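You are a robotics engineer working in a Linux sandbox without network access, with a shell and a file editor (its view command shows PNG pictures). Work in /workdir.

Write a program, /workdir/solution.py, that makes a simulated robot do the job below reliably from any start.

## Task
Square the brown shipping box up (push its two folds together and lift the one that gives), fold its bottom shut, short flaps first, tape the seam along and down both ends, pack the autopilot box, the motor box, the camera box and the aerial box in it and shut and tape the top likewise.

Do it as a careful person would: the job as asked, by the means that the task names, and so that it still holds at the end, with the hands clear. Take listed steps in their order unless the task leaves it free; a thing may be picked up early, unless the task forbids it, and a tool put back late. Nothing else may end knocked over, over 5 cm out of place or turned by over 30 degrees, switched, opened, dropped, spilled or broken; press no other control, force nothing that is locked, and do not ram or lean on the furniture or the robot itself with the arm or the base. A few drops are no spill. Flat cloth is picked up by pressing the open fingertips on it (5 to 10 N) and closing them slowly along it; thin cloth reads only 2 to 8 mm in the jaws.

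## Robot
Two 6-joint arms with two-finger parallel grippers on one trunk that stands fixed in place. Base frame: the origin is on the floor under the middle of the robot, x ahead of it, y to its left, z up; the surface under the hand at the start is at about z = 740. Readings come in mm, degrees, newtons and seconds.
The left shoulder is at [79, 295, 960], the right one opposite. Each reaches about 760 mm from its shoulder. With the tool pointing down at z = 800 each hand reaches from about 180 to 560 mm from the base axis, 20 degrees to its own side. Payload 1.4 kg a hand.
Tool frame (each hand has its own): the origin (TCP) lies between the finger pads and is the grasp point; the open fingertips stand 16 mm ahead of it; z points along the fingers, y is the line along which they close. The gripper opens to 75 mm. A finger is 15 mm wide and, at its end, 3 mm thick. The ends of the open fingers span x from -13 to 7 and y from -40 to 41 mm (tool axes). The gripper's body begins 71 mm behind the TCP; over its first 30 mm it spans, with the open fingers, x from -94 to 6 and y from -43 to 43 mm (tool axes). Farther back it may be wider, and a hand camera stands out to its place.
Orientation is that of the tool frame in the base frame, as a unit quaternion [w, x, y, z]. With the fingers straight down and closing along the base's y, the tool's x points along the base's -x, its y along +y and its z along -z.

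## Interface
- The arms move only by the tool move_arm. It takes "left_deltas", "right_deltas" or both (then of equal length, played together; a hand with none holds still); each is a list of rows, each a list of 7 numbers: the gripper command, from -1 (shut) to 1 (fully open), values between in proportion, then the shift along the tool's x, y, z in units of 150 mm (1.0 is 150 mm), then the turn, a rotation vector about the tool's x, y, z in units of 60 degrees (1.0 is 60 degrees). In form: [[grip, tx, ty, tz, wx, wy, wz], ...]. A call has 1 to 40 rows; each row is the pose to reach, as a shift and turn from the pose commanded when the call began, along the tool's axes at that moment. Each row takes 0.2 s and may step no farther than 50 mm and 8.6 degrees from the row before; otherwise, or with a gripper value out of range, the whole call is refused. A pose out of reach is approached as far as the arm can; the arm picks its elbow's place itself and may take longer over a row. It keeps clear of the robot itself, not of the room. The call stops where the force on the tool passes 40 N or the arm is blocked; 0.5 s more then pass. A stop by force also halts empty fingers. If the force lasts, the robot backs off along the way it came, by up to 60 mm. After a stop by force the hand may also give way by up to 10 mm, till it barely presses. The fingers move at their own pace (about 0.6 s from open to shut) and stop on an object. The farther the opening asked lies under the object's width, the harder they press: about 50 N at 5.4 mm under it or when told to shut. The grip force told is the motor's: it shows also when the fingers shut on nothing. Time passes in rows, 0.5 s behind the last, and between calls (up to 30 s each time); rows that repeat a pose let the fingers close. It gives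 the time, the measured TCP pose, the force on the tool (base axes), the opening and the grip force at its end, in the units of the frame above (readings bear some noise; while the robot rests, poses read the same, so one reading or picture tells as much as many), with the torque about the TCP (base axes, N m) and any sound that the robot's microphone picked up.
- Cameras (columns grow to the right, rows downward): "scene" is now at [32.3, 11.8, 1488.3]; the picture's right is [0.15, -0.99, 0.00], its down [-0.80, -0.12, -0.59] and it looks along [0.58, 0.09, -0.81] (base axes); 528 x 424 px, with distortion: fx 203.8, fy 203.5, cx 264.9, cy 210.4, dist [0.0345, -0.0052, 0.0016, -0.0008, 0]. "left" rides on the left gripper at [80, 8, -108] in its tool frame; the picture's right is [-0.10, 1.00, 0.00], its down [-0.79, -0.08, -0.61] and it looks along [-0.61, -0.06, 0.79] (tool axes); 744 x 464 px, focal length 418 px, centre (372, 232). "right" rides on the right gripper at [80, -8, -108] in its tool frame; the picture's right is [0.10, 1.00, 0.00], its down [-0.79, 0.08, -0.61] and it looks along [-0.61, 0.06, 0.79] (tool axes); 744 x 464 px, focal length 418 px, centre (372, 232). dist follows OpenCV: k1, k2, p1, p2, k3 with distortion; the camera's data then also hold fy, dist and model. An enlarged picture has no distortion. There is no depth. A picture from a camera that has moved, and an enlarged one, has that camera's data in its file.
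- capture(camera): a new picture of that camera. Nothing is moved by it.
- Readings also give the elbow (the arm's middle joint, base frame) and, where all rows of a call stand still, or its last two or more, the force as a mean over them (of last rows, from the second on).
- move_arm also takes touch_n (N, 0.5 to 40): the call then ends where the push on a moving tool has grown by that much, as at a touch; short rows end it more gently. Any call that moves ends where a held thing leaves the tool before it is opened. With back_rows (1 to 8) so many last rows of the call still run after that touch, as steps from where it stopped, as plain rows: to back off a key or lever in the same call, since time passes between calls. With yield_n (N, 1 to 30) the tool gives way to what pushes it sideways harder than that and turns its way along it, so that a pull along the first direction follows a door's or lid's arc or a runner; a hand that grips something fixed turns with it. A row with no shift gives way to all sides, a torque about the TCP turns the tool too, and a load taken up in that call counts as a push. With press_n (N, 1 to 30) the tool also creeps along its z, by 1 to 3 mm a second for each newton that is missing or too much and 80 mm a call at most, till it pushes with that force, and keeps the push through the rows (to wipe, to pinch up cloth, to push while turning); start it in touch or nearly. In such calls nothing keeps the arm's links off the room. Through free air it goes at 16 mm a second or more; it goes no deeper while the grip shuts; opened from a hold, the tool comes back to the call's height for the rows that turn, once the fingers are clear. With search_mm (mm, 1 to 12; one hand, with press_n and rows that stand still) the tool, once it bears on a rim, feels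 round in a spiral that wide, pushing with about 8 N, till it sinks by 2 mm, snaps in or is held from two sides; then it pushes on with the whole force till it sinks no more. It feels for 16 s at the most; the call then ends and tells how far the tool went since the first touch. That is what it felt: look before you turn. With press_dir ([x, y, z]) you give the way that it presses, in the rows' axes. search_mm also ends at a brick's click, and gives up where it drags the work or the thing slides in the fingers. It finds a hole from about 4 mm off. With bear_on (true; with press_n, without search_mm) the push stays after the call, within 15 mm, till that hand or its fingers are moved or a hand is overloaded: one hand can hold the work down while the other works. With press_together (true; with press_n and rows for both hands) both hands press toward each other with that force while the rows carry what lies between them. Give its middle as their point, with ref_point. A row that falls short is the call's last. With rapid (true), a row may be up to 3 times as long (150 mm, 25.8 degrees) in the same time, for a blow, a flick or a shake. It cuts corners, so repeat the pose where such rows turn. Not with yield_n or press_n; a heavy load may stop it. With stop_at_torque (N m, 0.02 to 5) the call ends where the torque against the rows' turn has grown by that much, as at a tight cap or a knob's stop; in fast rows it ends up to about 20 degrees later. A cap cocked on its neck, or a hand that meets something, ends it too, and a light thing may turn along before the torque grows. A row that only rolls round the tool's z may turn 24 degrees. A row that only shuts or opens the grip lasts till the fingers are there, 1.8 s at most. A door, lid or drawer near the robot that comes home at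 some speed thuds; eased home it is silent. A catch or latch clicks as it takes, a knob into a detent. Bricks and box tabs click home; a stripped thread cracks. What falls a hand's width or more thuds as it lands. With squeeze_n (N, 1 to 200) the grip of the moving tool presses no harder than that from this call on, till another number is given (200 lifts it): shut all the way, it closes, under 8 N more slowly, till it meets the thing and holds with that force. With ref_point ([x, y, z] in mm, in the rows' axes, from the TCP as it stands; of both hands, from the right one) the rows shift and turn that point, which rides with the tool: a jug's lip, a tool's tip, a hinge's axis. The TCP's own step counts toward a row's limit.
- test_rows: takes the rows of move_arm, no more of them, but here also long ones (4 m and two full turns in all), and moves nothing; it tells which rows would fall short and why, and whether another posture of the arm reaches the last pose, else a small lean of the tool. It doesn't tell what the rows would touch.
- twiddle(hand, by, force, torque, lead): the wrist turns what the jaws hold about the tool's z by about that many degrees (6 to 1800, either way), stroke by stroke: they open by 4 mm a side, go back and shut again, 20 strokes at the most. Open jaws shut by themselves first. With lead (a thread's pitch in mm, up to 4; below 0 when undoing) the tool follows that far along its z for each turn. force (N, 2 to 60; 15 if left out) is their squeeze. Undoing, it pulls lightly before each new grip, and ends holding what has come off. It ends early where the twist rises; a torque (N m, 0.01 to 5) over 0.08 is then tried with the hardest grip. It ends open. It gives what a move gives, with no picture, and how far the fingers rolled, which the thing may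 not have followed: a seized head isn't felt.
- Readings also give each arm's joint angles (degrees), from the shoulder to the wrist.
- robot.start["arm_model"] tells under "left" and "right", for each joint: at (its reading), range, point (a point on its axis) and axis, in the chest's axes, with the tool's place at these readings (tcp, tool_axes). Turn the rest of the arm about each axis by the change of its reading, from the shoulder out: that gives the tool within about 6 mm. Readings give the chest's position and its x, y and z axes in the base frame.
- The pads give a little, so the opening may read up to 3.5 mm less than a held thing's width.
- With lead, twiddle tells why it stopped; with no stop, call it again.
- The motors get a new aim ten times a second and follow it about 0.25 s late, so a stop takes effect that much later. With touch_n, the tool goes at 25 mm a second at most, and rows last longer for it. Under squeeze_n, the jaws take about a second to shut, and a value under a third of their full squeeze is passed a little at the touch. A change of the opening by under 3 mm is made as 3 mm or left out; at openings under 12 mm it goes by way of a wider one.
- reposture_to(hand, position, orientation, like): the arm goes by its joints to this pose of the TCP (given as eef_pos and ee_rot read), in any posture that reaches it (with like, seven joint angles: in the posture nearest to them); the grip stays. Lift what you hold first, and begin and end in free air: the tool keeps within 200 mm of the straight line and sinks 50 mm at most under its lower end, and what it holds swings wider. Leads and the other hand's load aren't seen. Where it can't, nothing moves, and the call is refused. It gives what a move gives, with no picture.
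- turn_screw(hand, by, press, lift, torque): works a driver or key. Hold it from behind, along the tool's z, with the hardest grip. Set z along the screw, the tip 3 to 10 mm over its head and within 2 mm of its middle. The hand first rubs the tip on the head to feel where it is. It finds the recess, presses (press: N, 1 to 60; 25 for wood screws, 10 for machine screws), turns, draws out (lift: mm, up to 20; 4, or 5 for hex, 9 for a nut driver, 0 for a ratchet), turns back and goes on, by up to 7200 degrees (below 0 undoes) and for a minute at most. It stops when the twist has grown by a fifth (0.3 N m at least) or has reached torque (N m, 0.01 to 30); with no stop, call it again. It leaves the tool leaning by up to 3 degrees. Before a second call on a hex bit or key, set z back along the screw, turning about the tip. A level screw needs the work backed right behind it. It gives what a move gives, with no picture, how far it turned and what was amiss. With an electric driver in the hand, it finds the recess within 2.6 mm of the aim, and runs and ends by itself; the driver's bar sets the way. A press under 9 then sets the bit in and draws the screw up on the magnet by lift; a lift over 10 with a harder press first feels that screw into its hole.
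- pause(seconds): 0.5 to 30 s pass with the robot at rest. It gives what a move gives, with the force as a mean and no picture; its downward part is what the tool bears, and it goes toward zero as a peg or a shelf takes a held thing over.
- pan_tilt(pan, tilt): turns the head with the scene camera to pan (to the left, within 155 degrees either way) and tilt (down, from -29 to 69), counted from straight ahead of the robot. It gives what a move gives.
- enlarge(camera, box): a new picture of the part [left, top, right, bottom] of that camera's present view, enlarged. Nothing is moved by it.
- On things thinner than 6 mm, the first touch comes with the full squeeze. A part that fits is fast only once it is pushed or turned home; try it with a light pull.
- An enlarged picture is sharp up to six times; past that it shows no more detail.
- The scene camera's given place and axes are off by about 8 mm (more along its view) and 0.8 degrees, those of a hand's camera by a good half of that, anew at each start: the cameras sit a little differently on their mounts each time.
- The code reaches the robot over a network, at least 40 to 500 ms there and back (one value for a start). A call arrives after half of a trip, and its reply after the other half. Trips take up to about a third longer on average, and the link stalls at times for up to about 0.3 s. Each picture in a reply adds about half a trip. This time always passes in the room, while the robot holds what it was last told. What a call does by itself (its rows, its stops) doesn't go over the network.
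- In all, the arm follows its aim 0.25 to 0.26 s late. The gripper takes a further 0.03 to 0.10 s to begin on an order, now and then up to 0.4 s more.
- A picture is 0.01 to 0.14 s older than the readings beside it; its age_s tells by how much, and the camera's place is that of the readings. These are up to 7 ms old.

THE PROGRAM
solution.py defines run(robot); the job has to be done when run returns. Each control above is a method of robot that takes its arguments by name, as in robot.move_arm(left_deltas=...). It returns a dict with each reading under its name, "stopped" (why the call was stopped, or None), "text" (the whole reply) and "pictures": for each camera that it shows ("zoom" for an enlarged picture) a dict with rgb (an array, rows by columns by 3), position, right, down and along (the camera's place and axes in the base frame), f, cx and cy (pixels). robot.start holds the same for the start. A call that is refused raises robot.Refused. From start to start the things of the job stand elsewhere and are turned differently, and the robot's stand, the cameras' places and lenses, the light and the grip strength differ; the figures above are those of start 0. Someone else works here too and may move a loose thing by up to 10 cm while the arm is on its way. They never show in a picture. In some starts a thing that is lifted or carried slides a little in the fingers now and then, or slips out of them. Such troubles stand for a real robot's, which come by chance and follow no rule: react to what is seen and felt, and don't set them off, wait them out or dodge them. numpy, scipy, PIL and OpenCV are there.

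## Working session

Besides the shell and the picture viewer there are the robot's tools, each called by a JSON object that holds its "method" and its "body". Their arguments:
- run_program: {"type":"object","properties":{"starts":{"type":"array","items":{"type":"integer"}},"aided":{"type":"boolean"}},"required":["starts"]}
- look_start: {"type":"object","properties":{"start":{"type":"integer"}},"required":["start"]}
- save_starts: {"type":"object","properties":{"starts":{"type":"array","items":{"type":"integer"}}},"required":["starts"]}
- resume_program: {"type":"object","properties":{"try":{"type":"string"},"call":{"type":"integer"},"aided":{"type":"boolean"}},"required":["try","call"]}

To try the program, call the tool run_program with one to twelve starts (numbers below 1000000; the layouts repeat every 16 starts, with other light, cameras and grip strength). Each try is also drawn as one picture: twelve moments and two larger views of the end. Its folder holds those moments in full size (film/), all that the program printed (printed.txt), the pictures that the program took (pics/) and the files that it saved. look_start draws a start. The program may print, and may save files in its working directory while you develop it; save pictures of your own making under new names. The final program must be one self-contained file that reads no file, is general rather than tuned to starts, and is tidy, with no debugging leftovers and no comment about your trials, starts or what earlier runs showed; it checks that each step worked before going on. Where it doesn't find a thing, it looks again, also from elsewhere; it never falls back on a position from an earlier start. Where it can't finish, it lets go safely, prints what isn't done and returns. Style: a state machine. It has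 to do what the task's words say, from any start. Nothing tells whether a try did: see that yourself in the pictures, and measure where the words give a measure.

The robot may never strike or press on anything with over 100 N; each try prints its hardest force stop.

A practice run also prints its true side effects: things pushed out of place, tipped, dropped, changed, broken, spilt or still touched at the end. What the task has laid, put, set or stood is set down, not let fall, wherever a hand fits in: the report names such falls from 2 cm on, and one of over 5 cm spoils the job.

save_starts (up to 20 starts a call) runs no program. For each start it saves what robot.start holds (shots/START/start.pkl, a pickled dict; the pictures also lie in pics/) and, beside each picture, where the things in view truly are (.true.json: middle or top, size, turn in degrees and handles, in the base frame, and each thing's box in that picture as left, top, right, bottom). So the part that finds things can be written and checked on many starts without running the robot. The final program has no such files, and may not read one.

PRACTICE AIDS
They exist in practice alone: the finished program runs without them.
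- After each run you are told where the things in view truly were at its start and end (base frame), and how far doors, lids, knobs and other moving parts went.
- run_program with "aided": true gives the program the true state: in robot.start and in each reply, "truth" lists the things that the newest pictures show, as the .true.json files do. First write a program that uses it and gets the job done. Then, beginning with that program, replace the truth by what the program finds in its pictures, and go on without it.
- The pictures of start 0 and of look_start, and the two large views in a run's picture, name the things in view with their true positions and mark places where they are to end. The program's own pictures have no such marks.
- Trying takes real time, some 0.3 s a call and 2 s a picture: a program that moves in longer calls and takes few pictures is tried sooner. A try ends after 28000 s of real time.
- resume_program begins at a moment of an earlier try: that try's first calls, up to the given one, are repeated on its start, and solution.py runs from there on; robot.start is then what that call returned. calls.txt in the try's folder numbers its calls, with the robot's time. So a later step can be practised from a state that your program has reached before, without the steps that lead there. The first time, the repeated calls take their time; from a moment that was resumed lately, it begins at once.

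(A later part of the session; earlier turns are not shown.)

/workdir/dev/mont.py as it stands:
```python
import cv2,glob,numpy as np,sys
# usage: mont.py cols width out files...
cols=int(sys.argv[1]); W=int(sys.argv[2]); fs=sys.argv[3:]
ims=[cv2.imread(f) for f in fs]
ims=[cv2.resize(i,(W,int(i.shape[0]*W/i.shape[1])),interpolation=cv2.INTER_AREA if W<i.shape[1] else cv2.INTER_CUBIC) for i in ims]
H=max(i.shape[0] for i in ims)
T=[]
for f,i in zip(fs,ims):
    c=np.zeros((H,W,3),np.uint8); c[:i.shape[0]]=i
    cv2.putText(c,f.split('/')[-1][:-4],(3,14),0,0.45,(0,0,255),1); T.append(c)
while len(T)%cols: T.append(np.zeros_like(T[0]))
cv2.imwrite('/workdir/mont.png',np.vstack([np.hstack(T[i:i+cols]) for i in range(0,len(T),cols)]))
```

{"method": "run_program", "body": {"starts": [556,557,558,559,560,561,562,563,564,565,566,570]}}

```text
start 556: the program ran to its end; ended at 983 s after 629 calls; force stops 0; side effects: none; picture: runs/116_start556/film.png
truly, at the start (base frame, mm): brown shipping box middle [460.0, 27.0, 742.0], turned -80.0 degrees; autopilot box middle [297.0, 362.0, 755.0], turned 94.0 degrees; brown shipping box inside top [416.0, 19.0, 818.0], turned -80.0 degrees; motor box middle [429.0, 304.0, 760.0], turned -36.0 degrees; camera box middle [603.0, 285.0, 757.0], turned -61.0 degrees; aerial box middle [256.0, 121.0, 755.0], turned -14.0 degrees; brown shipping box left bottom flap middle [370.0, 47.0, 748.0], turned to 0.0 degrees (shut 90.0, open 0.0); brown shipping box front bottom flap middle [372.0, 12.0, 742.0], turned to 0.0 degrees (shut 90.0, open 0.0); brown shipping box back bottom flap middle [397.0, -136.0, 751.0], turned to 0.0 degrees (shut 90.0, open 0.0); brown shipping box left wall middle [454.0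, 61.0, 748.0], turned to 2.0 degrees (shut 90.0, open 0.0); brown shipping box back wall middle [485.0, -121.0, 751.0], turned to 178.0 degrees (shut 90.0, open 0.0); brown shipping box left top flap middle [538.0, 75.0, 748.0], turned to 0.0 degrees (shut 90.0, open 0.0); brown shipping box front top flap middle [547.0, 41.0, 742.0], turned to 0.0 degrees (shut 90.0, open 0.0); brown shipping box back top flap middle [572.0, -107.0, 751.0], turned to 0.0 degrees (shut 90.0, open 0.0)
truly, at the end (base frame, mm): brown shipping box middle [509.0, -56.0, 792.0], turned -38.0 degrees; aerial box middle [529.0, -119.0, 762.0], turned -32.0 degrees; red tape gun middle [444.0, -508.0, 769.0], turned 27.0 degrees
truly, parts that move: brown shipping box left bottom flap turns from 90 (shut) to 0 (open) degrees: 0 at the start, -0.1 to 152.3 on the way, 89.7 at the end; brown shipping box front bottom flap turns from 90 (shut) to 0 (open) degrees: 0 at the start, -1.2 to 90.4 on the way, 90 at the end; brown shipping box back bottom flap turns from 90 (shut) to 0 (open) degrees: 0 at the start, 0 to 90.4 on the way, 90 at the end; brown shipping box left wall turns from 90 (shut) to 0 (open) degrees: 2 at the start, 2 to 135 on the way, 90.5 at the end; brown shipping box back wall turns from 90 (shut) to 0 (open) degrees: 178 at the start, 45 to 178 on the way, 89.5 at the end; brown shipping box left top flap turns from 90 (shut) to 0 (open) degrees: 0 at the start, -1.5 to 143.5 on the way, 90 at the end; brown shipping box front top flap turns from 90 (shut) to 0 (open) degrees: 0 at the start, -7.6 to 90.3 on the way, 90.3 at the end; brown shipping box back top flap turns from 90 (shut) to 0 (open) degrees: 0 at the start, -10.4 to 90.3 on the way, 90 at the end

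start 557: the program ran to its end; ended at 1065 s after 699 calls; force stops 0; side effects: none; picture: runs/116_start557/film.png
truly, at the start (base frame, mm): autopilot box middle [555.0, 270.0, 755.0], turned -180.0 degrees; brown shipping box inside top [505.0, -73.0, 818.0], turned -114.0 degrees; motor box middle [742.0, 173.0, 760.0], turned -57.0 degrees; camera box middle [522.0, 129.0, 757.0], turned -35.0 degrees; aerial box middle [414.0, 181.0, 755.0], turned -175.0 degrees; brown shipping box back bottom flap middle [403.0, -191.0, 751.0], turned to 0.0 degrees (shut 90.0, open 0.0); brown shipping box front bottom flap middle [465.0, -55.0, 742.0], turned to 0.0 degrees (shut 90.0, open 0.0); brown shipping box back wall middle [484.0, -228.0, 751.0], turned to 178.0 degrees (shut 90.0, open 0.0); brown shipping box left bottom flap middle [483.0, -24.0, 748.0], turned to 0.0 degrees (shut 90.0, open 0.0); brown shipping box left wall middle [560.0, -59.0, 748.0], turned to 2.0 degrees (shut 90.0, open 0.0); brown shipping box back top flap middle [565.0, -264.0, 751.0], turned to 0.0 degrees (shut 90.0, open 0.0); brown shipping box front top flap middle [627.0, -127.0, 742.0], turned to 0.0 degrees (shut 90.0, open 0.0); brown shipping box left top flap middle [638.0, -94.0, 748.0], turned to 0.0 degrees (shut 90.0, open 0.0)
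truly, at the end (base frame, mm): brown shipping box middle [519.0, -54.0, 792.0], turned -39.0 degrees; aerial box middle [541.0, -110.0, 762.0], turned 144.0 degrees
truly, parts that move: brown shipping box back bottom flap turns from 90 (shut) to 0 (open) degrees: 0 at the start, 0 to 90.3 on the way, 90 at the end; brown shipping box front bottom flap turns from 90 (shut) to 0 (open) degrees: 0 at the start, -0.8 to 90.3 on the way, 90 at the end; brown shipping box back wall turns from 90 (shut) to 0 (open) degrees: 178 at the start, 45 to 178 on the way, 89.7 at the end; brown shipping box left bottom flap turns from 90 (shut) to 0 (open) degrees: 0 at the start, -0.1 to 153.8 on the way, 89.7 at the end; brown shipping box left wall turns from 90 (shut) to 0 (open) degrees: 2 at the start, 2 to 135 on the way, 90.3 at the end; brown shipping box back top flap turns from 90 (shut) to 0 (open) degrees: 0 at the start, -10 to 90.3 on the way, 90 at the end; brown shipping box front top flap turns from 90 (shut) to 0 (open) degrees: 0 at the start, -6.7 to 90.3 on the way, 90.3 at the end; brown shipping box left top flap turns from 90 (shut) to 0 (open) degrees: 0 at the start, 0 to 143.6 on the way, 90 at the end
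clear: the camera box is no longer where it was

start 558: the program ran to its end; ended at 1079 s after 662 calls; force stops 0; side effects: none; picture: runs/116_start558/film.png
truly, at the start (base frame, mm): autopilot box middle [379.0, 40.0, 755.0], turned -156.0 degrees; brown shipping box inside top [494.0, -239.0, 818.0], turned -109.0 degrees; motor box middle [500.0, 53.0, 760.0], turned 118.0 degrees; camera box middle [338.0, -90.0, 757.0], turned -161.0 degrees; aerial box middle [565.0, 204.0, 755.0], turned -149.0 degrees; brown shipping box front bottom flap middle [452.0, -224.0, 742.0], turned to 0.0 degrees (shut 90.0, open 0.0); brown shipping box left bottom flap middle [467.0, -192.0, 748.0], turned to 0.0 degrees (shut 90.0, open 0.0); brown shipping box back bottom flap middle [402.0, -365.0, 751.0], turned to 0.0 degrees (shut 90.0, open 0.0); brown shipping box left wall middle [547.0, -220.0, 748.0], turned to 2.0 degrees (shut 90.0, open 0.0); brown shipping box back wall middle [486.0, -395.0, 751.0], turned to 178.0 degrees (shut 90.0, open 0.0); brown shipping box left top flap middle [627.0, -249.0, 748.0], turned to 0.0 degrees (shut 90.0, open 0.0)
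truly, at the end (base frame, mm): brown shipping box middle [508.0, -47.0, 792.0], turned -37.0 degrees; aerial box middle [536.0, -106.0, 762.0], turned 151.0 degrees
truly, parts that move: brown shipping box front bottom flap turns from 90 (shut) to 0 (open) degrees: 0 at the start, -0.2 to 90.3 on the way, 90 at the end; brown shipping box left bottom flap turns from 90 (shut) to 0 (open) degrees: 0 at the start, -0.5 to 152.4 on the way, 89.7 at the end; brown shipping box back bottom flap turns from 90 (shut) to 0 (open) degrees: 0 at the start, 0 to 90.3 on the way, 90 at the end; brown shipping box left wall turns from 90 (shut) to 0 (open) degrees: 2 at the start, 2 to 135 on the way, 90.3 at the end; brown shipping box back wall turns from 90 (shut) to 0 (open) degrees: 178 at the start, 45 to 178 on the way, 89.7 at the end; brown shipping box left top flap turns from 90 (shut) to 0 (open) degrees: 0 at the start, -1.5 to 143.6 on the way, 90 at the end; brown shipping box front top flap turns from 90 (shut) to 0 (open) degrees: 0 at the start, -7.9 to 90.3 on the way, 90.3 at the end; brown shipping box back top flap turns from 90 (shut) to 0 (open) degrees: 0 at the start, -9.3 to 90.3 on the way, 90 at the end

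start 559: the program ran to its end; ended at 1122 s after 666 calls; force stops 0; side effects: none; picture: runs/116_start559/film.png
truly, at the start (base frame, mm): brown shipping box middle [523.0, -105.0, 742.0], turned -96.0 degrees; autopilot box middle [482.0, 142.0, 755.0], turned -44.0 degrees; brown shipping box inside top [479.0, -101.0, 818.0], turned -96.0 degrees; motor box middle [442.0, 344.0, 760.0], turned -57.0 degrees; camera box middle [638.0, 44.0, 757.0], turned 52.0 degrees; aerial box middle [656.0, 183.0, 755.0], turned 163.0 degrees; brown shipping box front bottom flap middle [435.0, -97.0, 742.0], turned to 0.0 degrees (shut 90.0, open 0.0); brown shipping box left bottom flap middle [442.0, -62.0, 748.0], turned to 0.0 degrees (shut 90.0, open 0.0); brown shipping box back bottom flap middle [420.0, -246.0, 751.0], turned to 0.0 degrees (shut 90.0, open 0.0); brown shipping box right bottom flap middle [421.0, -281.0, 744.0], turned to -0.0 degrees (shut 90.0, open 0.0); brown shipping box left wall middle [527.0, -71.0, 748.0], turned to 2.0 degrees (shut 90.0, open 0.0); brown shipping box back wall middle [509.0, -255.0, 751.0], turned to 178.0 degrees (shut 90.0, open 0.0); brown shipping box left top flap middle [611.0, -79.0, 748.0], turned to 0.0 degrees (shut 90.0, open 0.0); brown shipping box front top flap middle [612.0, -114.0, 742.0], turned to 0.0 degrees (shut 90.0, open 0.0); brown shipping box back top flap middle [597.0, -263.0, 751.0], turned to 0.0 degrees (shut 90.0, open 0.0)
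truly, at the end (base frame, mm): brown shipping box middle [509.0, -55.0, 792.0], turned -38.0 degrees; aerial box middle [533.0, -109.0, 762.0], turned 141.0 degrees
truly, parts that move: brown shipping box front bottom flap turns from 90 (shut) to 0 (open) degrees: 0 at the start, 0 to 90.4 on the way, 90 at the end; brown shipping box left bottom flap turns from 90 (shut) to 0 (open) degrees: 0 at the start, -0.6 to 155.3 on the way, 89.7 at the end; brown shipping box back bottom flap turns from 90 (shut) to 0 (open) degrees: 0 at the start, -0.4 to 90.4 on the way, 90 at the end; brown shipping box right bottom flap turns from 90 (shut) to 0 (open) degrees: -0 at the start, -0.5 to 150.8 on the way, 89.7 at the end; brown shipping box left wall turns from 90 (shut) to 0 (open) degrees: 2 at the start, 2 to 135 on the way, 90.3 at the end; brown shipping box back wall turns from 90 (shut) to 0 (open) degrees: 178 at the start, 45 to 178 on the way, 89.7 at the end; brown shipping box left top flap turns from 90 (shut) to 0 (open) degrees: 0 at the start, -1.5 to 143.6 on the way, 90 at the end; brown shipping box front top flap turns from 90 (shut) to 0 (open) degrees: 0 at the start, -7.9 to 90.3 on the way, 90.3 at the end

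start 560: the program ran to its end; ended at 1050 s after 685 calls; force stops 0; side effects: none; picture: runs/116_start560/film.png
truly, at the start (base frame, mm): brown shipping box middle [480.0, -45.0, 742.0], turned -90.0 degrees; autopilot box middle [521.0, 154.0, 755.0], turned -159.0 degrees; brown shipping box inside top [435.0, -45.0, 818.0], turned -90.0 degrees; motor box middle [712.0, 251.0, 760.0], turned 121.0 degrees; camera box middle [673.0, 111.0, 757.0], turned 44.0 degrees; aerial box middle [602.0, 276.0, 755.0], turned -121.0 degrees; brown shipping box front bottom flap middle [391.0, -45.0, 742.0], turned to 0.0 degrees (shut 90.0, open 0.0); brown shipping box back bottom flap middle [391.0, -195.0, 751.0], turned to 0.0 degrees (shut 90.0, open 0.0); brown shipping box left bottom flap middle [395.0, -10.0, 748.0], turned to 0.0 degrees (shut 90.0, open 0.0); brown shipping box left wall middle [480.0, -10.0, 748.0], turned to 2.0 degrees (shut 90.0, open 0.0); brown shipping box back wall middle [480.0, -195.0, 751.0], turned to 178.0 degrees (shut 90.0, open 0.0); brown shipping box left top flap middle [565.0, -10.0, 748.0], turned to 0.0 degrees (shut 90.0, open 0.0); brown shipping box front top flap middle [569.0, -45.0, 742.0], turned to 0.0 degrees (shut 90.0, open 0.0); brown shipping box back top flap middle [569.0, -195.0, 751.0], turned to 0.0 degrees (shut 90.0, open 0.0)
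truly, at the end (base frame, mm): brown shipping box middle [513.0, -57.0, 792.0], turned -39.0 degrees; aerial box middle [535.0, -121.0, 762.0], turned 145.0 degrees
truly, parts that move: brown shipping box front bottom flap turns from 90 (shut) to 0 (open) degrees: 0 at the start, -1.5 to 90.4 on the way, 90 at the end; brown shipping box back bottom flap turns from 90 (shut) to 0 (open) degrees: 0 at the start, 0 to 90.4 on the way, 90 at the end; brown shipping box left bottom flap turns from 90 (shut) to 0 (open) degrees: 0 at the start, -0.3 to 150.3 on the way, 89.7 at the end; brown shipping box left wall turns from 90 (shut) to 0 (open) degrees: 2 at the start, 2 to 135 on the way, 90.3 at the end; brown shipping box back wall turns from 90 (shut) to 0 (open) degrees: 178 at the start, 45 to 178 on the way, 89.7 at the end; brown shipping box left top flap turns from 90 (shut) to 0 (open) degrees: 0 at the start, -1.5 to 143.5 on the way, 90 at the end; brown shipping box front top flap turns from 90 (shut) to 0 (open) degrees: 0 at the start, -7.7 to 90.3 on the way, 90.3 at the end; brown shipping box back top flap turns from 90 (shut) to 0 (open) degrees: 0 at the start, -10.7 to 90.3 on the way, 90 at the end

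start 561: the program ran to its end; ended at 1121 s after 745 calls; force stops 0; side effects: none; picture: runs/116_start561/film.png
truly, at the start (base frame, mm): brown shipping box middle [378.0, -268.0, 742.0], turned -1.0 degrees; autopilot box middle [307.0, 15.0, 755.0], turned -75.0 degrees; brown shipping box inside top [377.0, -313.0, 818.0], turned -1.0 degrees; motor box middle [243.0, -93.0, 760.0], turned -96.0 degrees; camera box middle [407.0, 35.0, 757.0], turned 126.0 degrees; aerial box middle [556.0, 53.0, 755.0], turned -120.0 degrees; brown shipping box left wall middle [343.0, -268.0, 748.0], turned to 2.0 degrees (shut 90.0, open 0.0); brown shipping box left top flap middle [344.0, -183.0, 748.0], turned to 0.0 degrees (shut 90.0, open 0.0); brown shipping box left bottom flap middle [341.0, -353.0, 748.0], turned to 0.0 degrees (shut 90.0, open 0.0); brown shipping box front top flap middle [379.0, -179.0, 742.0], turned to 0.0 degrees (shut 90.0, open 0.0); brown shipping box front bottom flap middle [376.0, -357.0, 742.0], turned to 0.0 degrees (shut 90.0, open 0.0); brown shipping box back wall middle [528.0, -270.0, 751.0], turned to 178.0 degrees (shut 90.0, open 0.0); brown shipping box back top flap middle [529.0, -182.0, 751.0], turned to 0.0 degrees (shut 90.0, open 0.0); brown shipping box back bottom flap middle [526.0, -359.0, 751.0], turned to 0.0 degrees (shut 90.0, open 0.0)
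truly, at the end (base frame, mm): brown shipping box middle [510.0, -54.0, 792.0], turned -37.0 degrees; aerial box middle [535.0, -110.0, 762.0], turned 148.0 degrees
truly, parts that move: brown shipping box left wall turns from 90 (shut) to 0 (open) degrees: 2 at the start, 2 to 135 on the way, 90.4 at the end; brown shipping box left top flap turns from 90 (shut) to 0 (open) degrees: 0 at the start, -1.5 to 143.6 on the way, 90 at the end; brown shipping box left bottom flap turns from 90 (shut) to 0 (open) degrees: 0 at the start, -0.7 to 153.1 on the way, 89.7 at the end; brown shipping box front top flap turns from 90 (shut) to 0 (open) degrees: 0 at the start, -8.2 to 90.3 on the way, 90.3 at the end; brown shipping box front bottom flap turns from 90 (shut) to 0 (open) degrees: 0 at the start, -0.9 to 90.3 on the way, 90 at the end; brown shipping box back wall turns from 90 (shut) to 0 (open) degrees: 178 at the start, 45 to 178 on the way, 89.6 at the end; brown shipping box back top flap turns from 90 (shut) to 0 (open) degrees: 0 at the start, -10.2 to 90.3 on the way, 90 at the end; brown shipping box back bottom flap turns from 90 (shut) to 0 (open) degrees: 0 at the start, 0 to 90.3 on the way, 90 at the end
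long_flaps: the shipping box has been moved

start 562: the program ran to its end; ended at 1209 s after 678 calls; force stops 0; side effects: none; picture: runs/116_start562/film.png
truly, at the start (base frame, mm): brown shipping box middle [433.0, -257.0, 742.0], turned -90.0 degrees; autopilot box middle [479.0, 141.0, 755.0], turned -3.0 degrees; brown shipping box inside top [389.0, -258.0, 818.0], turned -90.0 degrees; motor box middle [324.0, 155.0, 760.0], turned 19.0 degrees; camera box middle [385.0, -77.0, 757.0], turned 33.0 degrees; aerial box middle [539.0, 46.0, 755.0], turned -146.0 degrees; brown shipping box front bottom flap middle [345.0, -258.0, 742.0], turned to 0.0 degrees (shut 90.0, open 0.0); brown shipping box left bottom flap middle [348.0, -223.0, 748.0], turned to 0.0 degrees (shut 90.0, open 0.0); brown shipping box back bottom flap middle [346.0, -408.0, 751.0], turned to 0.0 degrees (shut 90.0, open 0.0); brown shipping box left wall middle [433.0, -222.0, 748.0], turned to 2.0 degrees (shut 90.0, open 0.0); brown shipping box back wall middle [435.0, -407.0, 751.0], turned to 178.0 degrees (shut 90.0, open 0.0); brown shipping box front top flap middle [522.0, -257.0, 742.0], turned to 0.0 degrees (shut 90.0, open 0.0); brown shipping box left top flap middle [518.0, -221.0, 748.0], turned to 0.0 degrees (shut 90.0, open 0.0); brown shipping box back top flap middle [523.0, -406.0, 751.0], turned to 0.0 degrees (shut 90.0, open 0.0); red tape gun middle [458.0, -627.0, 769.0], turned 10.0 degrees; leaflet middle [741.0, -241.0, 873.0], turned -94.0 degrees
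truly, at the end (base frame, mm): brown shipping box middle [507.0, -56.0, 792.0], turned -38.0 degrees; aerial box middle [531.0, -114.0, 762.0], turned 145.0 degrees
truly, parts that move: brown shipping box front bottom flap turns from 90 (shut) to 0 (open) degrees: 0 at the start, -1 to 90.3 on the way, 90 at the end; brown shipping box left bottom flap turns from 90 (shut) to 0 (open) degrees: 0 at the start, -0.9 to 149.9 on the way, 89.7 at the end; brown shipping box back bottom flap turns from 90 (shut) to 0 (open) degrees: 0 at the start, -1.5 to 90.3 on the way, 90 at the end; brown shipping box left wall turns from 90 (shut) to 0 (open) degrees: 2 at the start, 2 to 135 on the way, 90.3 at the end; brown shipping box back wall turns from 90 (shut) to 0 (open) degrees: 178 at the start, 45 to 178 on the way, 89.7 at the end; brown shipping box front top flap turns from 90 (shut) to 0 (open) degrees: 0 at the start, -8 to 90.3 on the way, 90.3 at the end; brown shipping box left top flap turns from 90 (shut) to 0 (open) degrees: 0 at the start, -1.5 to 143.5 on the way, 90 at the end; brown shipping box back top flap turns from 90 (shut) to 0 (open) degrees: 0 at the start, -10.4 to 90.3 on the way, 89.9 at the end
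clear: the autopilot box is no longer where it was
pack: a move was stopped: stopped in row 6 (left hand): the held thing left the tool; the commanded pose is now the measured one

start 563: the program ran to its end; ended at 1130 s after 471 calls; force stops 0; side effects: none; picture: runs/116_start563/film.png
truly, at the start (base frame, mm): brown shipping box middle [433.0, -65.0, 742.0], turned -90.0 degrees; autopilot box middle [334.0, 151.0, 755.0], turned 113.0 degrees; brown shipping box inside top [389.0, -65.0, 818.0], turned -90.0 degrees; motor box middle [576.0, 229.0, 760.0], turned 79.0 degrees; camera box middle [478.0, 144.0, 757.0], turned 5.0 degrees; aerial box middle [615.0, 132.0, 755.0], turned -86.0 degrees; brown shipping box front bottom flap middle [344.0, -65.0, 742.0], turned to 0.0 degrees (shut 90.0, open 0.0); brown shipping box left bottom flap middle [348.0, -29.0, 748.0], turned to 0.0 degrees (shut 90.0, open 0.0); brown shipping box back bottom flap middle [344.0, -215.0, 751.0], turned to 0.0 degrees (shut 90.0, open 0.0); brown shipping box left wall middle [433.0, -29.0, 748.0], turned to 2.0 degrees (shut 90.0, open 0.0); brown shipping box back wall middle [433.0, -214.0, 751.0], turned to 178.0 degrees (shut 90.0, open 0.0); brown shipping box front top flap middle [522.0, -65.0, 742.0], turned to 0.0 degrees (shut 90.0, open 0.0); brown shipping box left top flap middle [518.0, -29.0, 748.0], turned to 0.0 degrees (shut 90.0, open 0.0); brown shipping box back top flap middle [522.0, -214.0, 751.0], turned to 0.0 degrees (shut 90.0, open 0.0); red tape gun middle [525.0, -443.0, 769.0], turned 4.0 degrees
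truly, at the end (base frame, mm): brown shipping box middle [443.0, -68.0, 866.0], turned -34.0 degrees; autopilot box middle [351.0, 256.0, 755.0], turned -90.0 degrees; motor box middle [576.0, 229.0, 760.0], turned 79.0 degrees; camera box middle [341.0, 349.0, 757.0], turned -90.0 degrees; aerial box middle [439.0, 264.0, 755.0], turned 90.0 degrees
truly, parts that move: brown shipping box front bottom flap turns from 90 (shut) to 0 (open) degrees: 0 at the start, -2 to 90.4 on the way, 53.1 at the end; brown shipping box left bottom flap turns from 90 (shut) to 0 (open) degrees: 0 at the start, -1 to 154.6 on the way, 90.7 at the end; brown shipping box back bottom flap turns from 90 (shut) to 0 (open) degrees: 0 at the start, -2.6 to 90.3 on the way, 52.7 at the end; brown shipping box left wall turns from 90 (shut) to 0 (open) degrees: 2 at the start, 2 to 135 on the way, 87.6 at the end; brown shipping box back wall turns from 90 (shut) to 0 (open) degrees: 178 at the start, 45 to 178 on the way, 92.4 at the end; brown shipping box front top flap turns from 90 (shut) to 0 (open) degrees: 0 at the start, -1.5 to 15.7 on the way, -1.3 at the end; brown shipping box left top flap turns from 90 (shut) to 0 (open) degrees: 0 at the start, 0 to 0 on the way, 0 at the end; brown shipping box back top flap turns from 90 (shut) to 0 (open) degrees: 0 at the start, -0.3 to 1.8 on the way, 1.3 at the end
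tape: the tape does not take
tape: the roller does not find the box
ready_gun: the tape gun has been moved
ready_gun: the right hand is held up
ready_gun: the right hand is held up
ready_gun: the right hand is held up
ready_gun: the right hand is held up
ready_gun: the right hand is held up
ready_gun: the right hand is held up
ready_gun: the right hand is held up
ready_gun: the right hand is held up
ready_gun: the right hand is held up
not done: shut its bottom, tape its bottom, pack the small boxes, shut its top, tape its top, put the tape gun back

start 564: the program ran to its end; ended at 1204 s after 652 calls; force stops 0; side effects: none; picture: runs/116_start564/film.png
truly, at the start (base frame, mm): brown shipping box middle [406.0, -73.0, 742.0], turned -60.0 degrees; autopilot box middle [319.0, 166.0, 755.0], turned 80.0 degrees; brown shipping box inside top [367.0, -96.0, 818.0], turned -60.0 degrees; motor box middle [428.0, 308.0, 760.0], turned 86.0 degrees; camera box middle [342.0, 288.0, 757.0], turned -178.0 degrees; aerial box middle [480.0, 168.0, 755.0], turned -115.0 degrees; brown shipping box left bottom flap middle [315.0, -86.0, 748.0], turned to 0.0 degrees (shut 90.0, open 0.0); brown shipping box front bottom flap middle [329.0, -118.0, 742.0], turned to 0.0 degrees (shut 90.0, open 0.0); brown shipping box left wall middle [388.0, -43.0, 748.0], turned to 2.0 degrees (shut 90.0, open 0.0); brown shipping box left top flap middle [461.0, 0.0, 748.0], turned to 0.0 degrees (shut 90.0, open 0.0); brown shipping box back bottom flap middle [405.0, -247.0, 751.0], turned to 0.0 degrees (shut 90.0, open 0.0); brown shipping box front top flap middle [482.0, -28.0, 742.0], turned to 0.0 degrees (shut 90.0, open 0.0); brown shipping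 box back wall middle [482.0, -202.0, 751.0], turned to 178.0 degrees (shut 90.0, open 0.0); brown shipping box back top flap middle [558.0, -157.0, 751.0], turned to 0.0 degrees (shut 90.0, open 0.0)
truly, at the end (base frame, mm): brown shipping box middle [510.0, -57.0, 792.0], turned -38.0 degrees; aerial box middle [531.0, -116.0, 762.0], turned -33.0 degrees
truly, parts that move: brown shipping box left bottom flap turns from 90 (shut) to 0 (open) degrees: 0 at the start, -0.2 to 153.6 on the way, 89.7 at the end; brown shipping box front bottom flap turns from 90 (shut) to 0 (open) degrees: 0 at the start, -0.2 to 90.3 on the way, 90 at the end; brown shipping box left wall turns from 90 (shut) to 0 (open) degrees: 2 at the start, 2 to 135 on the way, 90.2 at the end; brown shipping box left top flap turns from 90 (shut) to 0 (open) degrees: 0 at the start, -0.9 to 143.6 on the way, 90 at the end; brown shipping box back bottom flap turns from 90 (shut) to 0 (open) degrees: 0 at the start, 0 to 90.4 on the way, 90 at the end; brown shipping box front top flap turns from 90 (shut) to 0 (open) degrees: 0 at the start, -7.6 to 90.3 on the way, 90.3 at the end; brown shipping box back wall turns from 90 (shut) to 0 (open) degrees: 178 at the start, 45 to 178 on the way, 89.8 at the end; brown shipping box back top flap turns from 90 (shut) to 0 (open) degrees: 0 at the start, -10.3 to 90.3 on the way, 90.1 at the end

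start 565: the program ran to its end; ended at 1218 s after 748 calls; force stops 0; side effects: none; picture: runs/116_start565/film.png
truly, at the start (base frame, mm): brown shipping box middle [365.0, -161.0, 742.0], turned -78.0 degrees; autopilot box middle [351.0, 182.0, 755.0], turned -93.0 degrees; brown shipping box inside top [321.0, -170.0, 818.0], turned -78.0 degrees; motor box middle [647.0, 125.0, 760.0], turned 15.0 degrees; camera box middle [528.0, 95.0, 757.0], turned -65.0 degrees; aerial box middle [477.0, 302.0, 755.0], turned -38.0 degrees; brown shipping box back wall middle [396.0, -307.0, 751.0], turned to 178.0 degrees (shut 90.0, open 0.0); brown shipping box left wall middle [357.0, -126.0, 748.0], turned to 2.0 degrees (shut 90.0, open 0.0); brown shipping box front bottom flap middle [278.0, -179.0, 742.0], turned to 0.0 degrees (shut 90.0, open 0.0); brown shipping box front top flap middle [452.0, -142.0, 742.0], turned to 0.0 degrees (shut 90.0, open 0.0); brown shipping box back bottom flap middle [309.0, -326.0, 751.0], turned to 0.0 degrees (shut 90.0, open 0.0); brown shipping box left bottom flap middle [274.0, -144.0, 748.0], turned to 0.0 degrees (shut 90.0, open 0.0); brown shipping box back top flap middle [483.0, -289.0, 751.0], turned to 0.0 degrees (shut 90.0, open 0.0); brown shipping box left top flap middle [441.0, -109.0, 748.0], turned to 0.0 degrees (shut 90.0, open 0.0); red tape gun middle [447.0, -536.0, 769.0], turned -1.0 degrees; leaflet middle [767.0, -231.0, 873.0], turned -103.0 degrees
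truly, at the end (base frame, mm): brown shipping box middle [494.0, -36.0, 792.0], turned -42.0 degrees; aerial box middle [515.0, -97.0, 762.0], turned -38.0 degrees
truly, parts that move: brown shipping box back wall turns from 90 (shut) to 0 (open) degrees: 178 at the start, 45 to 178 on the way, 89.8 at the end; brown shipping box left wall turns from 90 (shut) to 0 (open) degrees: 2 at the start, 2 to 135 on the way, 90.2 at the end; brown shipping box front bottom flap turns from 90 (shut) to 0 (open) degrees: 0 at the start, -0.7 to 90.4 on the way, 90 at the end; brown shipping box front top flap turns from 90 (shut) to 0 (open) degrees: 0 at the start, -7.4 to 90.3 on the way, 90.3 at the end; brown shipping box back bottom flap turns from 90 (shut) to 0 (open) degrees: 0 at the start, -0.4 to 90.4 on the way, 90 at the end; brown shipping box left bottom flap turns from 90 (shut) to 0 (open) degrees: 0 at the start, -0.8 to 154.3 on the way, 89.7 at the end; brown shipping box back top flap turns from 90 (shut) to 0 (open) degrees: 0 at the start, -10.1 to 90.3 on the way, 90 at the end; brown shipping box left top flap turns from 90 (shut) to 0 (open) degrees: 0 at the start, -1.5 to 143.6 on the way, 90 at the end
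pack: a move was stopped: stopped in row 3 (left hand): the held thing left the tool; the commanded pose is now the measured one
tape: the tape does not reach down the far wall

start 566: the program ran to its end; ended at 1136 s after 669 calls; force stops 0; side effects: none; picture: runs/116_start566/film.png
truly, at the start (base frame, mm): autopilot box middle [461.0, -108.0, 755.0], turned 83.0 degrees; brown shipping box inside top [236.0, -174.0, 818.0], turned -76.0 degrees; motor box middle [404.0, 94.0, 760.0], turned 108.0 degrees; camera box middle [302.0, 110.0, 757.0], turned 57.0 degrees; aerial box middle [573.0, 82.0, 755.0], turned -11.0 degrees; brown shipping box back wall middle [314.0, -309.0, 751.0], turned to 178.0 degrees (shut 90.0, open 0.0); brown shipping box back bottom flap middle [228.0, -330.0, 751.0], turned to 0.0 degrees (shut 90.0, open 0.0); brown shipping box back top flap middle [401.0, -288.0, 751.0], turned to 0.0 degrees (shut 90.0, open 0.0); brown shipping box left wall middle [271.0, -129.0, 748.0], turned to 2.0 degrees (shut 90.0, open 0.0); brown shipping box front bottom flap middle [193.0, -184.0, 742.0], turned to 0.0 degrees (shut 90.0, open 0.0); brown shipping box front top flap middle [365.0, -143.0, 742.0], turned to 0.0 degrees (shut 90.0, open 0.0); brown shipping box left bottom flap middle [188.0, -149.0, 748.0], turned to 0.0 degrees (shut 90.0, open 0.0); brown shipping box left top flap middle [353.0, -109.0, 748.0], turned to 0.0 degrees (shut 90.0, open 0.0); red tape gun middle [417.0, -525.0, 769.0], turned -4.0 degrees; leaflet middle [699.0, -212.0, 873.0], turned -78.0 degrees
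truly, at the end (base frame, mm): brown shipping box middle [496.0, -50.0, 792.0], turned -36.0 degrees; aerial box middle [523.0, -103.0, 762.0], turned -31.0 degrees; red tape gun middle [419.0, -529.0, 769.0], turned -3.0 degrees
truly, parts that move: brown shipping box back wall turns from 90 (shut) to 0 (open) degrees: 178 at the start, 45 to 178 on the way, 89.6 at the end; brown shipping box back bottom flap turns from 90 (shut) to 0 (open) degrees: 0 at the start, -1.1 to 90.3 on the way, 90 at the end; brown shipping box back top flap turns from 90 (shut) to 0 (open) degrees: 0 at the start, -9.9 to 90.3 on the way, 89.9 at the end; brown shipping box left wall turns from 90 (shut) to 0 (open) degrees: 2 at the start, 2 to 135 on the way, 90.4 at the end; brown shipping box front bottom flap turns from 90 (shut) to 0 (open) degrees: 0 at the start, 0 to 90.3 on the way, 90 at the end; brown shipping box front top flap turns from 90 (shut) to 0 (open) degrees: 0 at the start, -8.3 to 90.3 on the way, 90.3 at the end; brown shipping box left bottom flap turns from 90 (shut) to 0 (open) degrees: 0 at the start, -0.9 to 151.8 on the way, 89.7 at the end; brown shipping box left top flap turns from 90 (shut) to 0 (open) degrees: 0 at the start, -1.5 to 143.6 on the way, 90 at the end
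clear: the autopilot box is no longer where it was

start 570: the program ran to its end; ended at 1057 s after 695 calls; force stops 0; side effects: none; picture: runs/116_start570/film.png
truly, at the start (base frame, mm): brown shipping box middle [344.0, -114.0, 742.0], turned -5.0 degrees; autopilot box middle [303.0, 138.0, 755.0], turned -158.0 degrees; brown shipping box inside top [340.0, -159.0, 818.0], turned -5.0 degrees; motor box middle [379.0, 233.0, 760.0], turned -9.0 degrees; camera box middle [422.0, 124.0, 757.0], turned -176.0 degrees; aerial box middle [539.0, 126.0, 755.0], turned 7.0 degrees; brown shipping box left bottom flap middle [301.0, -196.0, 748.0], turned to 0.0 degrees (shut 90.0, open 0.0); brown shipping box front bottom flap middle [336.0, -203.0, 742.0], turned to 0.0 degrees (shut 90.0, open 0.0); brown shipping box left wall middle [309.0, -111.0, 748.0], turned to 2.0 degrees (shut 90.0, open 0.0); brown shipping box back bottom flap middle [485.0, -217.0, 751.0], turned to 0.0 degrees (shut 90.0, open 0.0); brown shipping box back wall middle [493.0, -128.0, 751.0], turned to 178.0 degrees (shut 90.0, open 0.0); brown shipping box left top flap middle [317.0, -26.0, 748.0], turned to 0.0 degrees (shut 90.0, open 0.0); brown shipping box front top flap middle [352.0, -26.0, 742.0], turned to 0.0 degrees (shut 90.0, open 0.0); brown shipping box back top flap middle [502.0, -40.0, 751.0], turned to 0.0 degrees (shut 90.0, open 0.0); red tape gun middle [414.0, -470.0, 769.0], turned -10.0 degrees
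truly, at the end (base frame, mm): brown shipping box middle [512.0, -52.0, 792.0], turned -36.0 degrees; aerial box middle [534.0, -108.0, 762.0], turned 149.0 degrees; red tape gun middle [419.0, -476.0, 769.0], turned -8.0 degrees
truly, parts that move: brown shipping box left bottom flap turns from 90 (shut) to 0 (open) degrees: 0 at the start, -1 to 154.1 on the way, 89.7 at the end; brown shipping box front bottom flap turns from 90 (shut) to 0 (open) degrees: 0 at the start, 0 to 90.3 on the way, 90 at the end; brown shipping box left wall turns from 90 (shut) to 0 (open) degrees: 2 at the start, 2 to 135 on the way, 90 at the end; brown shipping box back bottom flap turns from 90 (shut) to 0 (open) degrees: 0 at the start, -0.6 to 90.4 on the way, 90 at the end; brown shipping box back wall turns from 90 (shut) to 0 (open) degrees: 178 at the start, 45 to 178 on the way, 90 at the end; brown shipping box left top flap turns from 90 (shut) to 0 (open) degrees: 0 at the start, -1.5 to 141.7 on the way, 90 at the end; brown shipping box front top flap turns from 90 (shut) to 0 (open) degrees: 0 at the start, -8.4 to 90.3 on the way, 90.3 at the end; brown shipping box back top flap turns from 90 (shut) to 0 (open) degrees: 0 at the start, -11.7 to 90.3 on the way, 90 at the end
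long_flaps: the shipping box has been moved
```

```bash
cd /workdir; cmp solution.py bak/solution_116.py && echo same; ls runs/116_start563; cat runs/116_start563/printed.txt; tail -80 runs/116_start563/calls.txt | cut -c1-220
```

```text
same
calls.txt
film
film.png
pics
printed.txt
solution.py
tape: the tape does not take
tape: the roller does not find the box
ready_gun: the tape gun has been moved
ready_gun: the right hand is held up
ready_gun: the right hand is held up
ready_gun: the right hand is held up
ready_gun: the right hand is held up
ready_gun: the right hand is held up
ready_gun: the right hand is held up
ready_gun: the right hand is held up
ready_gun: the right hand is held up
ready_gun: the right hand is held up
not done: shut its bottom, tape its bottom, pack the small boxes, shut its top, tape its top, put the tape gun back
392 859.4 s move_arm
393 861.0 s move_arm
394 867.5 s move_arm
395 867.9 s enlarge
396 874.8 s move_arm
397 875.2 s enlarge
398 880.5 s move_arm
399 883.2 s move_arm
400 887.6 s move_arm
401 888.1 s enlarge
402 897.4 s move_arm
403 898.9 s move_arm
404 900.5 s move_arm
405 907.0 s move_arm
406 907.5 s enlarge
407 910.5 s move_arm
408 910.9 s enlarge
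409 912.6 s enlarge
410 919.3 s move_arm
411 919.7 s enlarge
412 924.8 s move_arm
413 927.5 s move_arm
414 931.7 s move_arm
415 932.2 s enlarge
416 941.2 s move_arm
417 942.9 s move_arm
418 944.4 s move_arm
419 950.8 s move_arm
420 951.2 s enlarge
421 957.9 s move_arm
422 958.3 s enlarge
423 963.5 s move_arm
424 966.2 s move_arm
425 970.5 s move_arm
426 971.0 s enlarge
427 979.9 s move_arm
428 981.4 s move_arm
429 983.1 s move_arm
430 989.4 s move_arm
431 989.8 s enlarge
432 996.5 s move_arm
433 997.0 s enlarge
434 1002.1 s move_arm
435 1004.8 s move_arm
436 1009.1 s move_arm
437 1009.5 s enlarge
438 1018.5 s move_arm
439 1020.1 s move_arm
440 1021.7 s move_arm
441 1028.1 s move_arm
442 1028.5 s enlarge
443 1035.5 s move_arm
444 1036.0 s enlarge
445 1041.1 s move_arm
446 1043.9 s move_arm
447 1048.2 s move_arm
448 1048.7 s enlarge
449 1057.6 s move_arm
450 1059.1 s move_arm
451 1060.7 s move_arm
452 1067.0 s move_arm
453 1067.5 s enlarge
454 1074.2 s move_arm
455 1074.6 s enlarge
456 1079.8 s move_arm
457 1082.5 s move_arm
458 1086.9 s move_arm
459 1087.4 s enlarge
460 1096.4 s move_arm
461 1098.0 s move_arm
462 1099.6 s move_arm
463 1106.1 s move_arm
464 1106.6 s enlarge
465 1113.4 s move_arm
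466 1113.8 s enlarge
467 1119.0 s move_arm
468 1121.7 s move_arm
469 1123.3 s move_arm
470 1125.0 s move_arm
471 1129.3 s move_arm
```

View /workdir/runs/116_start563/film.png

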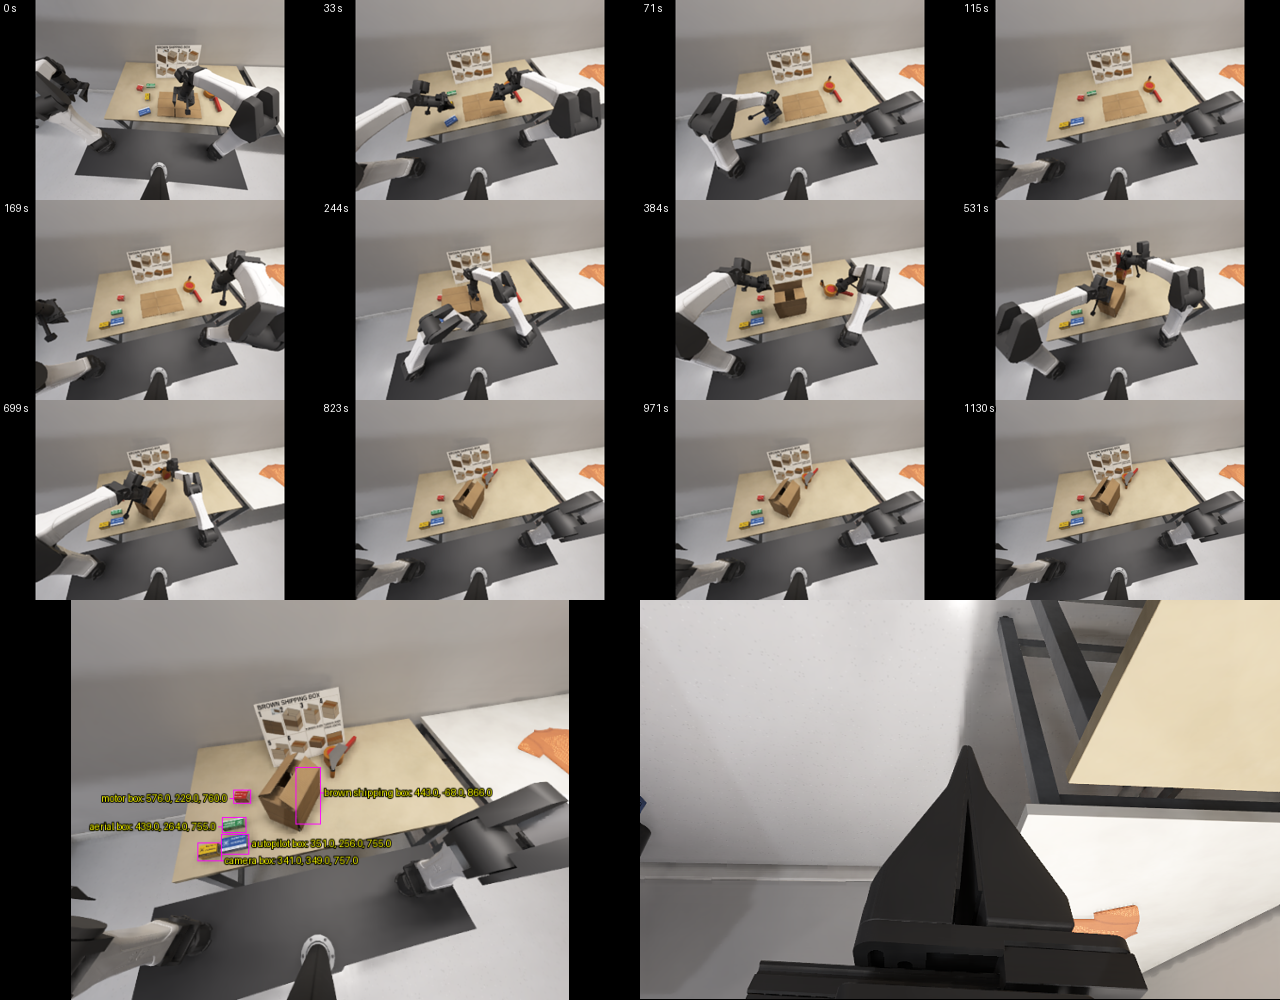

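```bash
cd /workdir; ls runs/116_start563/film; ls runs/116_start563/pics | grep png | tr '\n' ' '; echo; sed -n '215,345p' runs/116_start563/calls.txt | tr '\n' ';' | cut -c1-5000; f=""; for d in runs/116_start*; do f="$f $(ls $d/pics/*zoom*.png | sort -V | tail -1)"; done; python3 dev/mont.py 6 320 $f
```

```text
00_0s.png
01_33s.png
02_71s.png
03_115s.png
04_169s.png
05_244s.png
06_384s.png
07_531s.png
08_699s.png
09_823s.png
10_971s.png
11_1130s.png
000_left.png 000_right.png 000_scene.png 002_scene.png 003_left.png 005_zoom.png 007_zoom.png 009_zoom.png 010_zoom.png 013_zoom.png 014_zoom.png 016_zoom.png 018_zoom.png 020_zoom.png 021_zoom.png 024_zoom.png 025_zoom.png 027_zoom.png 029_zoom.png 031_zoom.png 032_zoom.png 036_zoom.png 037_zoom.png 038_zoom.png 039_zoom.png 040_zoom.png 042_zoom.png 043_zoom.png 044_zoom.png 045_zoom.png 047_zoom.png 048_zoom.png 050_zoom.png 051_zoom.png 055_left.png 068_zoom.png 069_zoom.png 070_zoom.png 071_zoom.png 074_left.png 086_zoom.png 087_zoom.png 088_zoom.png 089_zoom.png 093_left.png 104_zoom.png 105_zoom.png 106_zoom.png 107_zoom.png 109_zoom.png 112_zoom.png 116_zoom.png 118_zoom.png 147_zoom.png 148_zoom.png 151_zoom.png 166_zoom.png 167_zoom.png 169_zoom.png 190_zoom.png 191_zoom.png 193_zoom.png 195_zoom.png 201_zoom.png 203_zoom.png 222_zoom.png 224_zoom.png 239_zoom.png 241_zoom.png 244_zoom.png 251_zoom.png 253_zoom.png 264_zoom.png 276_zoom.png 279_zoom.png 290_zoom.png 292_zoom.png 344_zoom.png 346_zoom.png 347_zoom.png 349_zoom.png 351_zoom.png 360_zoom.png 362_zoom.png 386_zoom.png 388_zoom.png 395_zoom.png 397_zoom.png 401_zoom.png 404_zoom.png 405_zoom.png 407_zoom.png 411_zoom.png 417_zoom.png 419_zoom.png 420_zoom.png 422_zoom.png 426_zoom.png 432_zoom.png 434_zoom.png 435_zoom.png 437_zoom.png 441_zoom.png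 447_zoom.png 449_zoom.png 453_zoom.png 458_zoom.png 460_zoom.png 461_zoom.png 464_zoom.png 468_zoom.png 473_zoom.png 475_zoom.png 480_zoom.png 485_zoom.png 487_zoom.png 491_zoom.png 497_zoom.png 499_zoom.png 503_zoom.png 508_zoom.png 510_zoom.png 515_zoom.png 520_zoom.png 522_zoom.png 
215 430.3 s enlarge;216 432.1 s move_arm;217 433.3 s move_arm;218 435.2 s move_arm;219 436.4 s move_arm;220 437.7 s move_arm;221 440.7 s move_arm;222 445.6 s pause;223 448.9 s move_arm;224 451.1 s move_arm;225 451.6 s enlarge;226 453.3 s move_arm;227 454.5 s move_arm;228 455.7 s move_arm;229 457.6 s move_arm;230 458.7 s move_arm;231 460.6 s move_arm;232 463.3 s move_arm;233 468.2 s pause;234 471.7 s move_arm;235 476.9 s move_arm;236 477.4 s enlarge;237 481.4 s move_arm;238 481.8 s enlarge;239 483.2 s move_arm;240 484.4 s move_arm;241 485.5 s move_arm;242 486.7 s move_arm;243 487.9 s move_arm;244 489.0 s move_arm;245 490.2 s move_arm;246 491.4 s move_arm;247 492.7 s move_arm;248 494.4 s move_arm;249 494.8 s enlarge;250 498.8 s move_arm;251 499.2 s enlarge;252 501.3 s move_arm;253 503.5 s move_arm;254 505.3 s move_arm;255 514.4 s move_arm;256 515.6 s move_arm;257 517.1 s move_arm;258 518.3 s move_arm;259 519.5 s move_arm;260 521.2 s move_arm;261 522.4 s move_arm;262 523.5 s move_arm;263 524.9 s move_arm;264 526.8 s move_arm;265 528.6 s move_arm;266 530.7 s move_arm;267 532.1 s move_arm;268 533.4 s move_arm;269 534.5 s move_arm;270 538.5 s move_arm;271 539.8 s move_arm;272 543.9 s move_arm;273 545.2 s move_arm;274 549.2 s move_arm;275 550.5 s move_arm;276 554.5 s move_arm;277 555.8 s move_arm;278 559.7 s move_arm;279 561.0 s move_arm;280 565.0 s move_arm;281 566.3 s move_arm;282 570.4 s move_arm;283 571.7 s move_arm;284 575.7 s move_arm;285 577.1 s move_arm;286 579.2 s move_arm;287 580.4 s reposture_to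;288 581.5 s reposture_to;289 583.3 s move_arm;290 584.7 s move_arm;291 588.2 s move_arm;292 597.3 s move_arm;293 600.4 s move_arm;294 601.6 s move_arm;295 603.5 s move_arm;296 606.3 s move_arm;297 610.1 s move_arm;298 612.9 s move_arm;299 613.4 s enlarge;300 618.3 s move_arm;301 618.7 s enlarge;302 619.4 s enlarge;303 620.8 s move_arm;304 621.2 s enlarge;305 625.2 s move_arm;306 625.6 s enlarge;307 627.0 s move_arm;308 628.2 s move_arm;309 629.3 s move_arm;310 630.5 s move_arm;311 631.7 s move_arm;312 633.1 s move_arm;313 634.9 s move_arm;314 635.3 s enlarge;315 639.7 s move_arm;316 640.2 s enlarge;317 642.2 s move_arm;318 644.3 s move_arm;319 646.1 s move_arm;320 655.0 s move_arm;321 656.4 s move_arm;322 657.9 s move_arm;323 659.1 s move_arm;324 660.2 s move_arm;325 661.9 s move_arm;326 663.1 s move_arm;327 664.2 s move_arm;328 665.5 s move_arm;329 667.5 s move_arm;330 669.2 s move_arm;331 670.7 s move_arm;332 671.8 s move_arm;333 674.5 s move_arm;334 675.6 s move_arm;335 677.4 s move_arm;336 678.5 s reposture_to;337 680.4 s move_arm;338 686.5 s move_arm;339 687.0 s enlarge;340 695.1 s move_arm;341 695.6 s enlarge;342 697.9 s move_arm;343 699.1 s reposture_to;344 700.8 s move_arm;345 702.5 s move_arm;
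```

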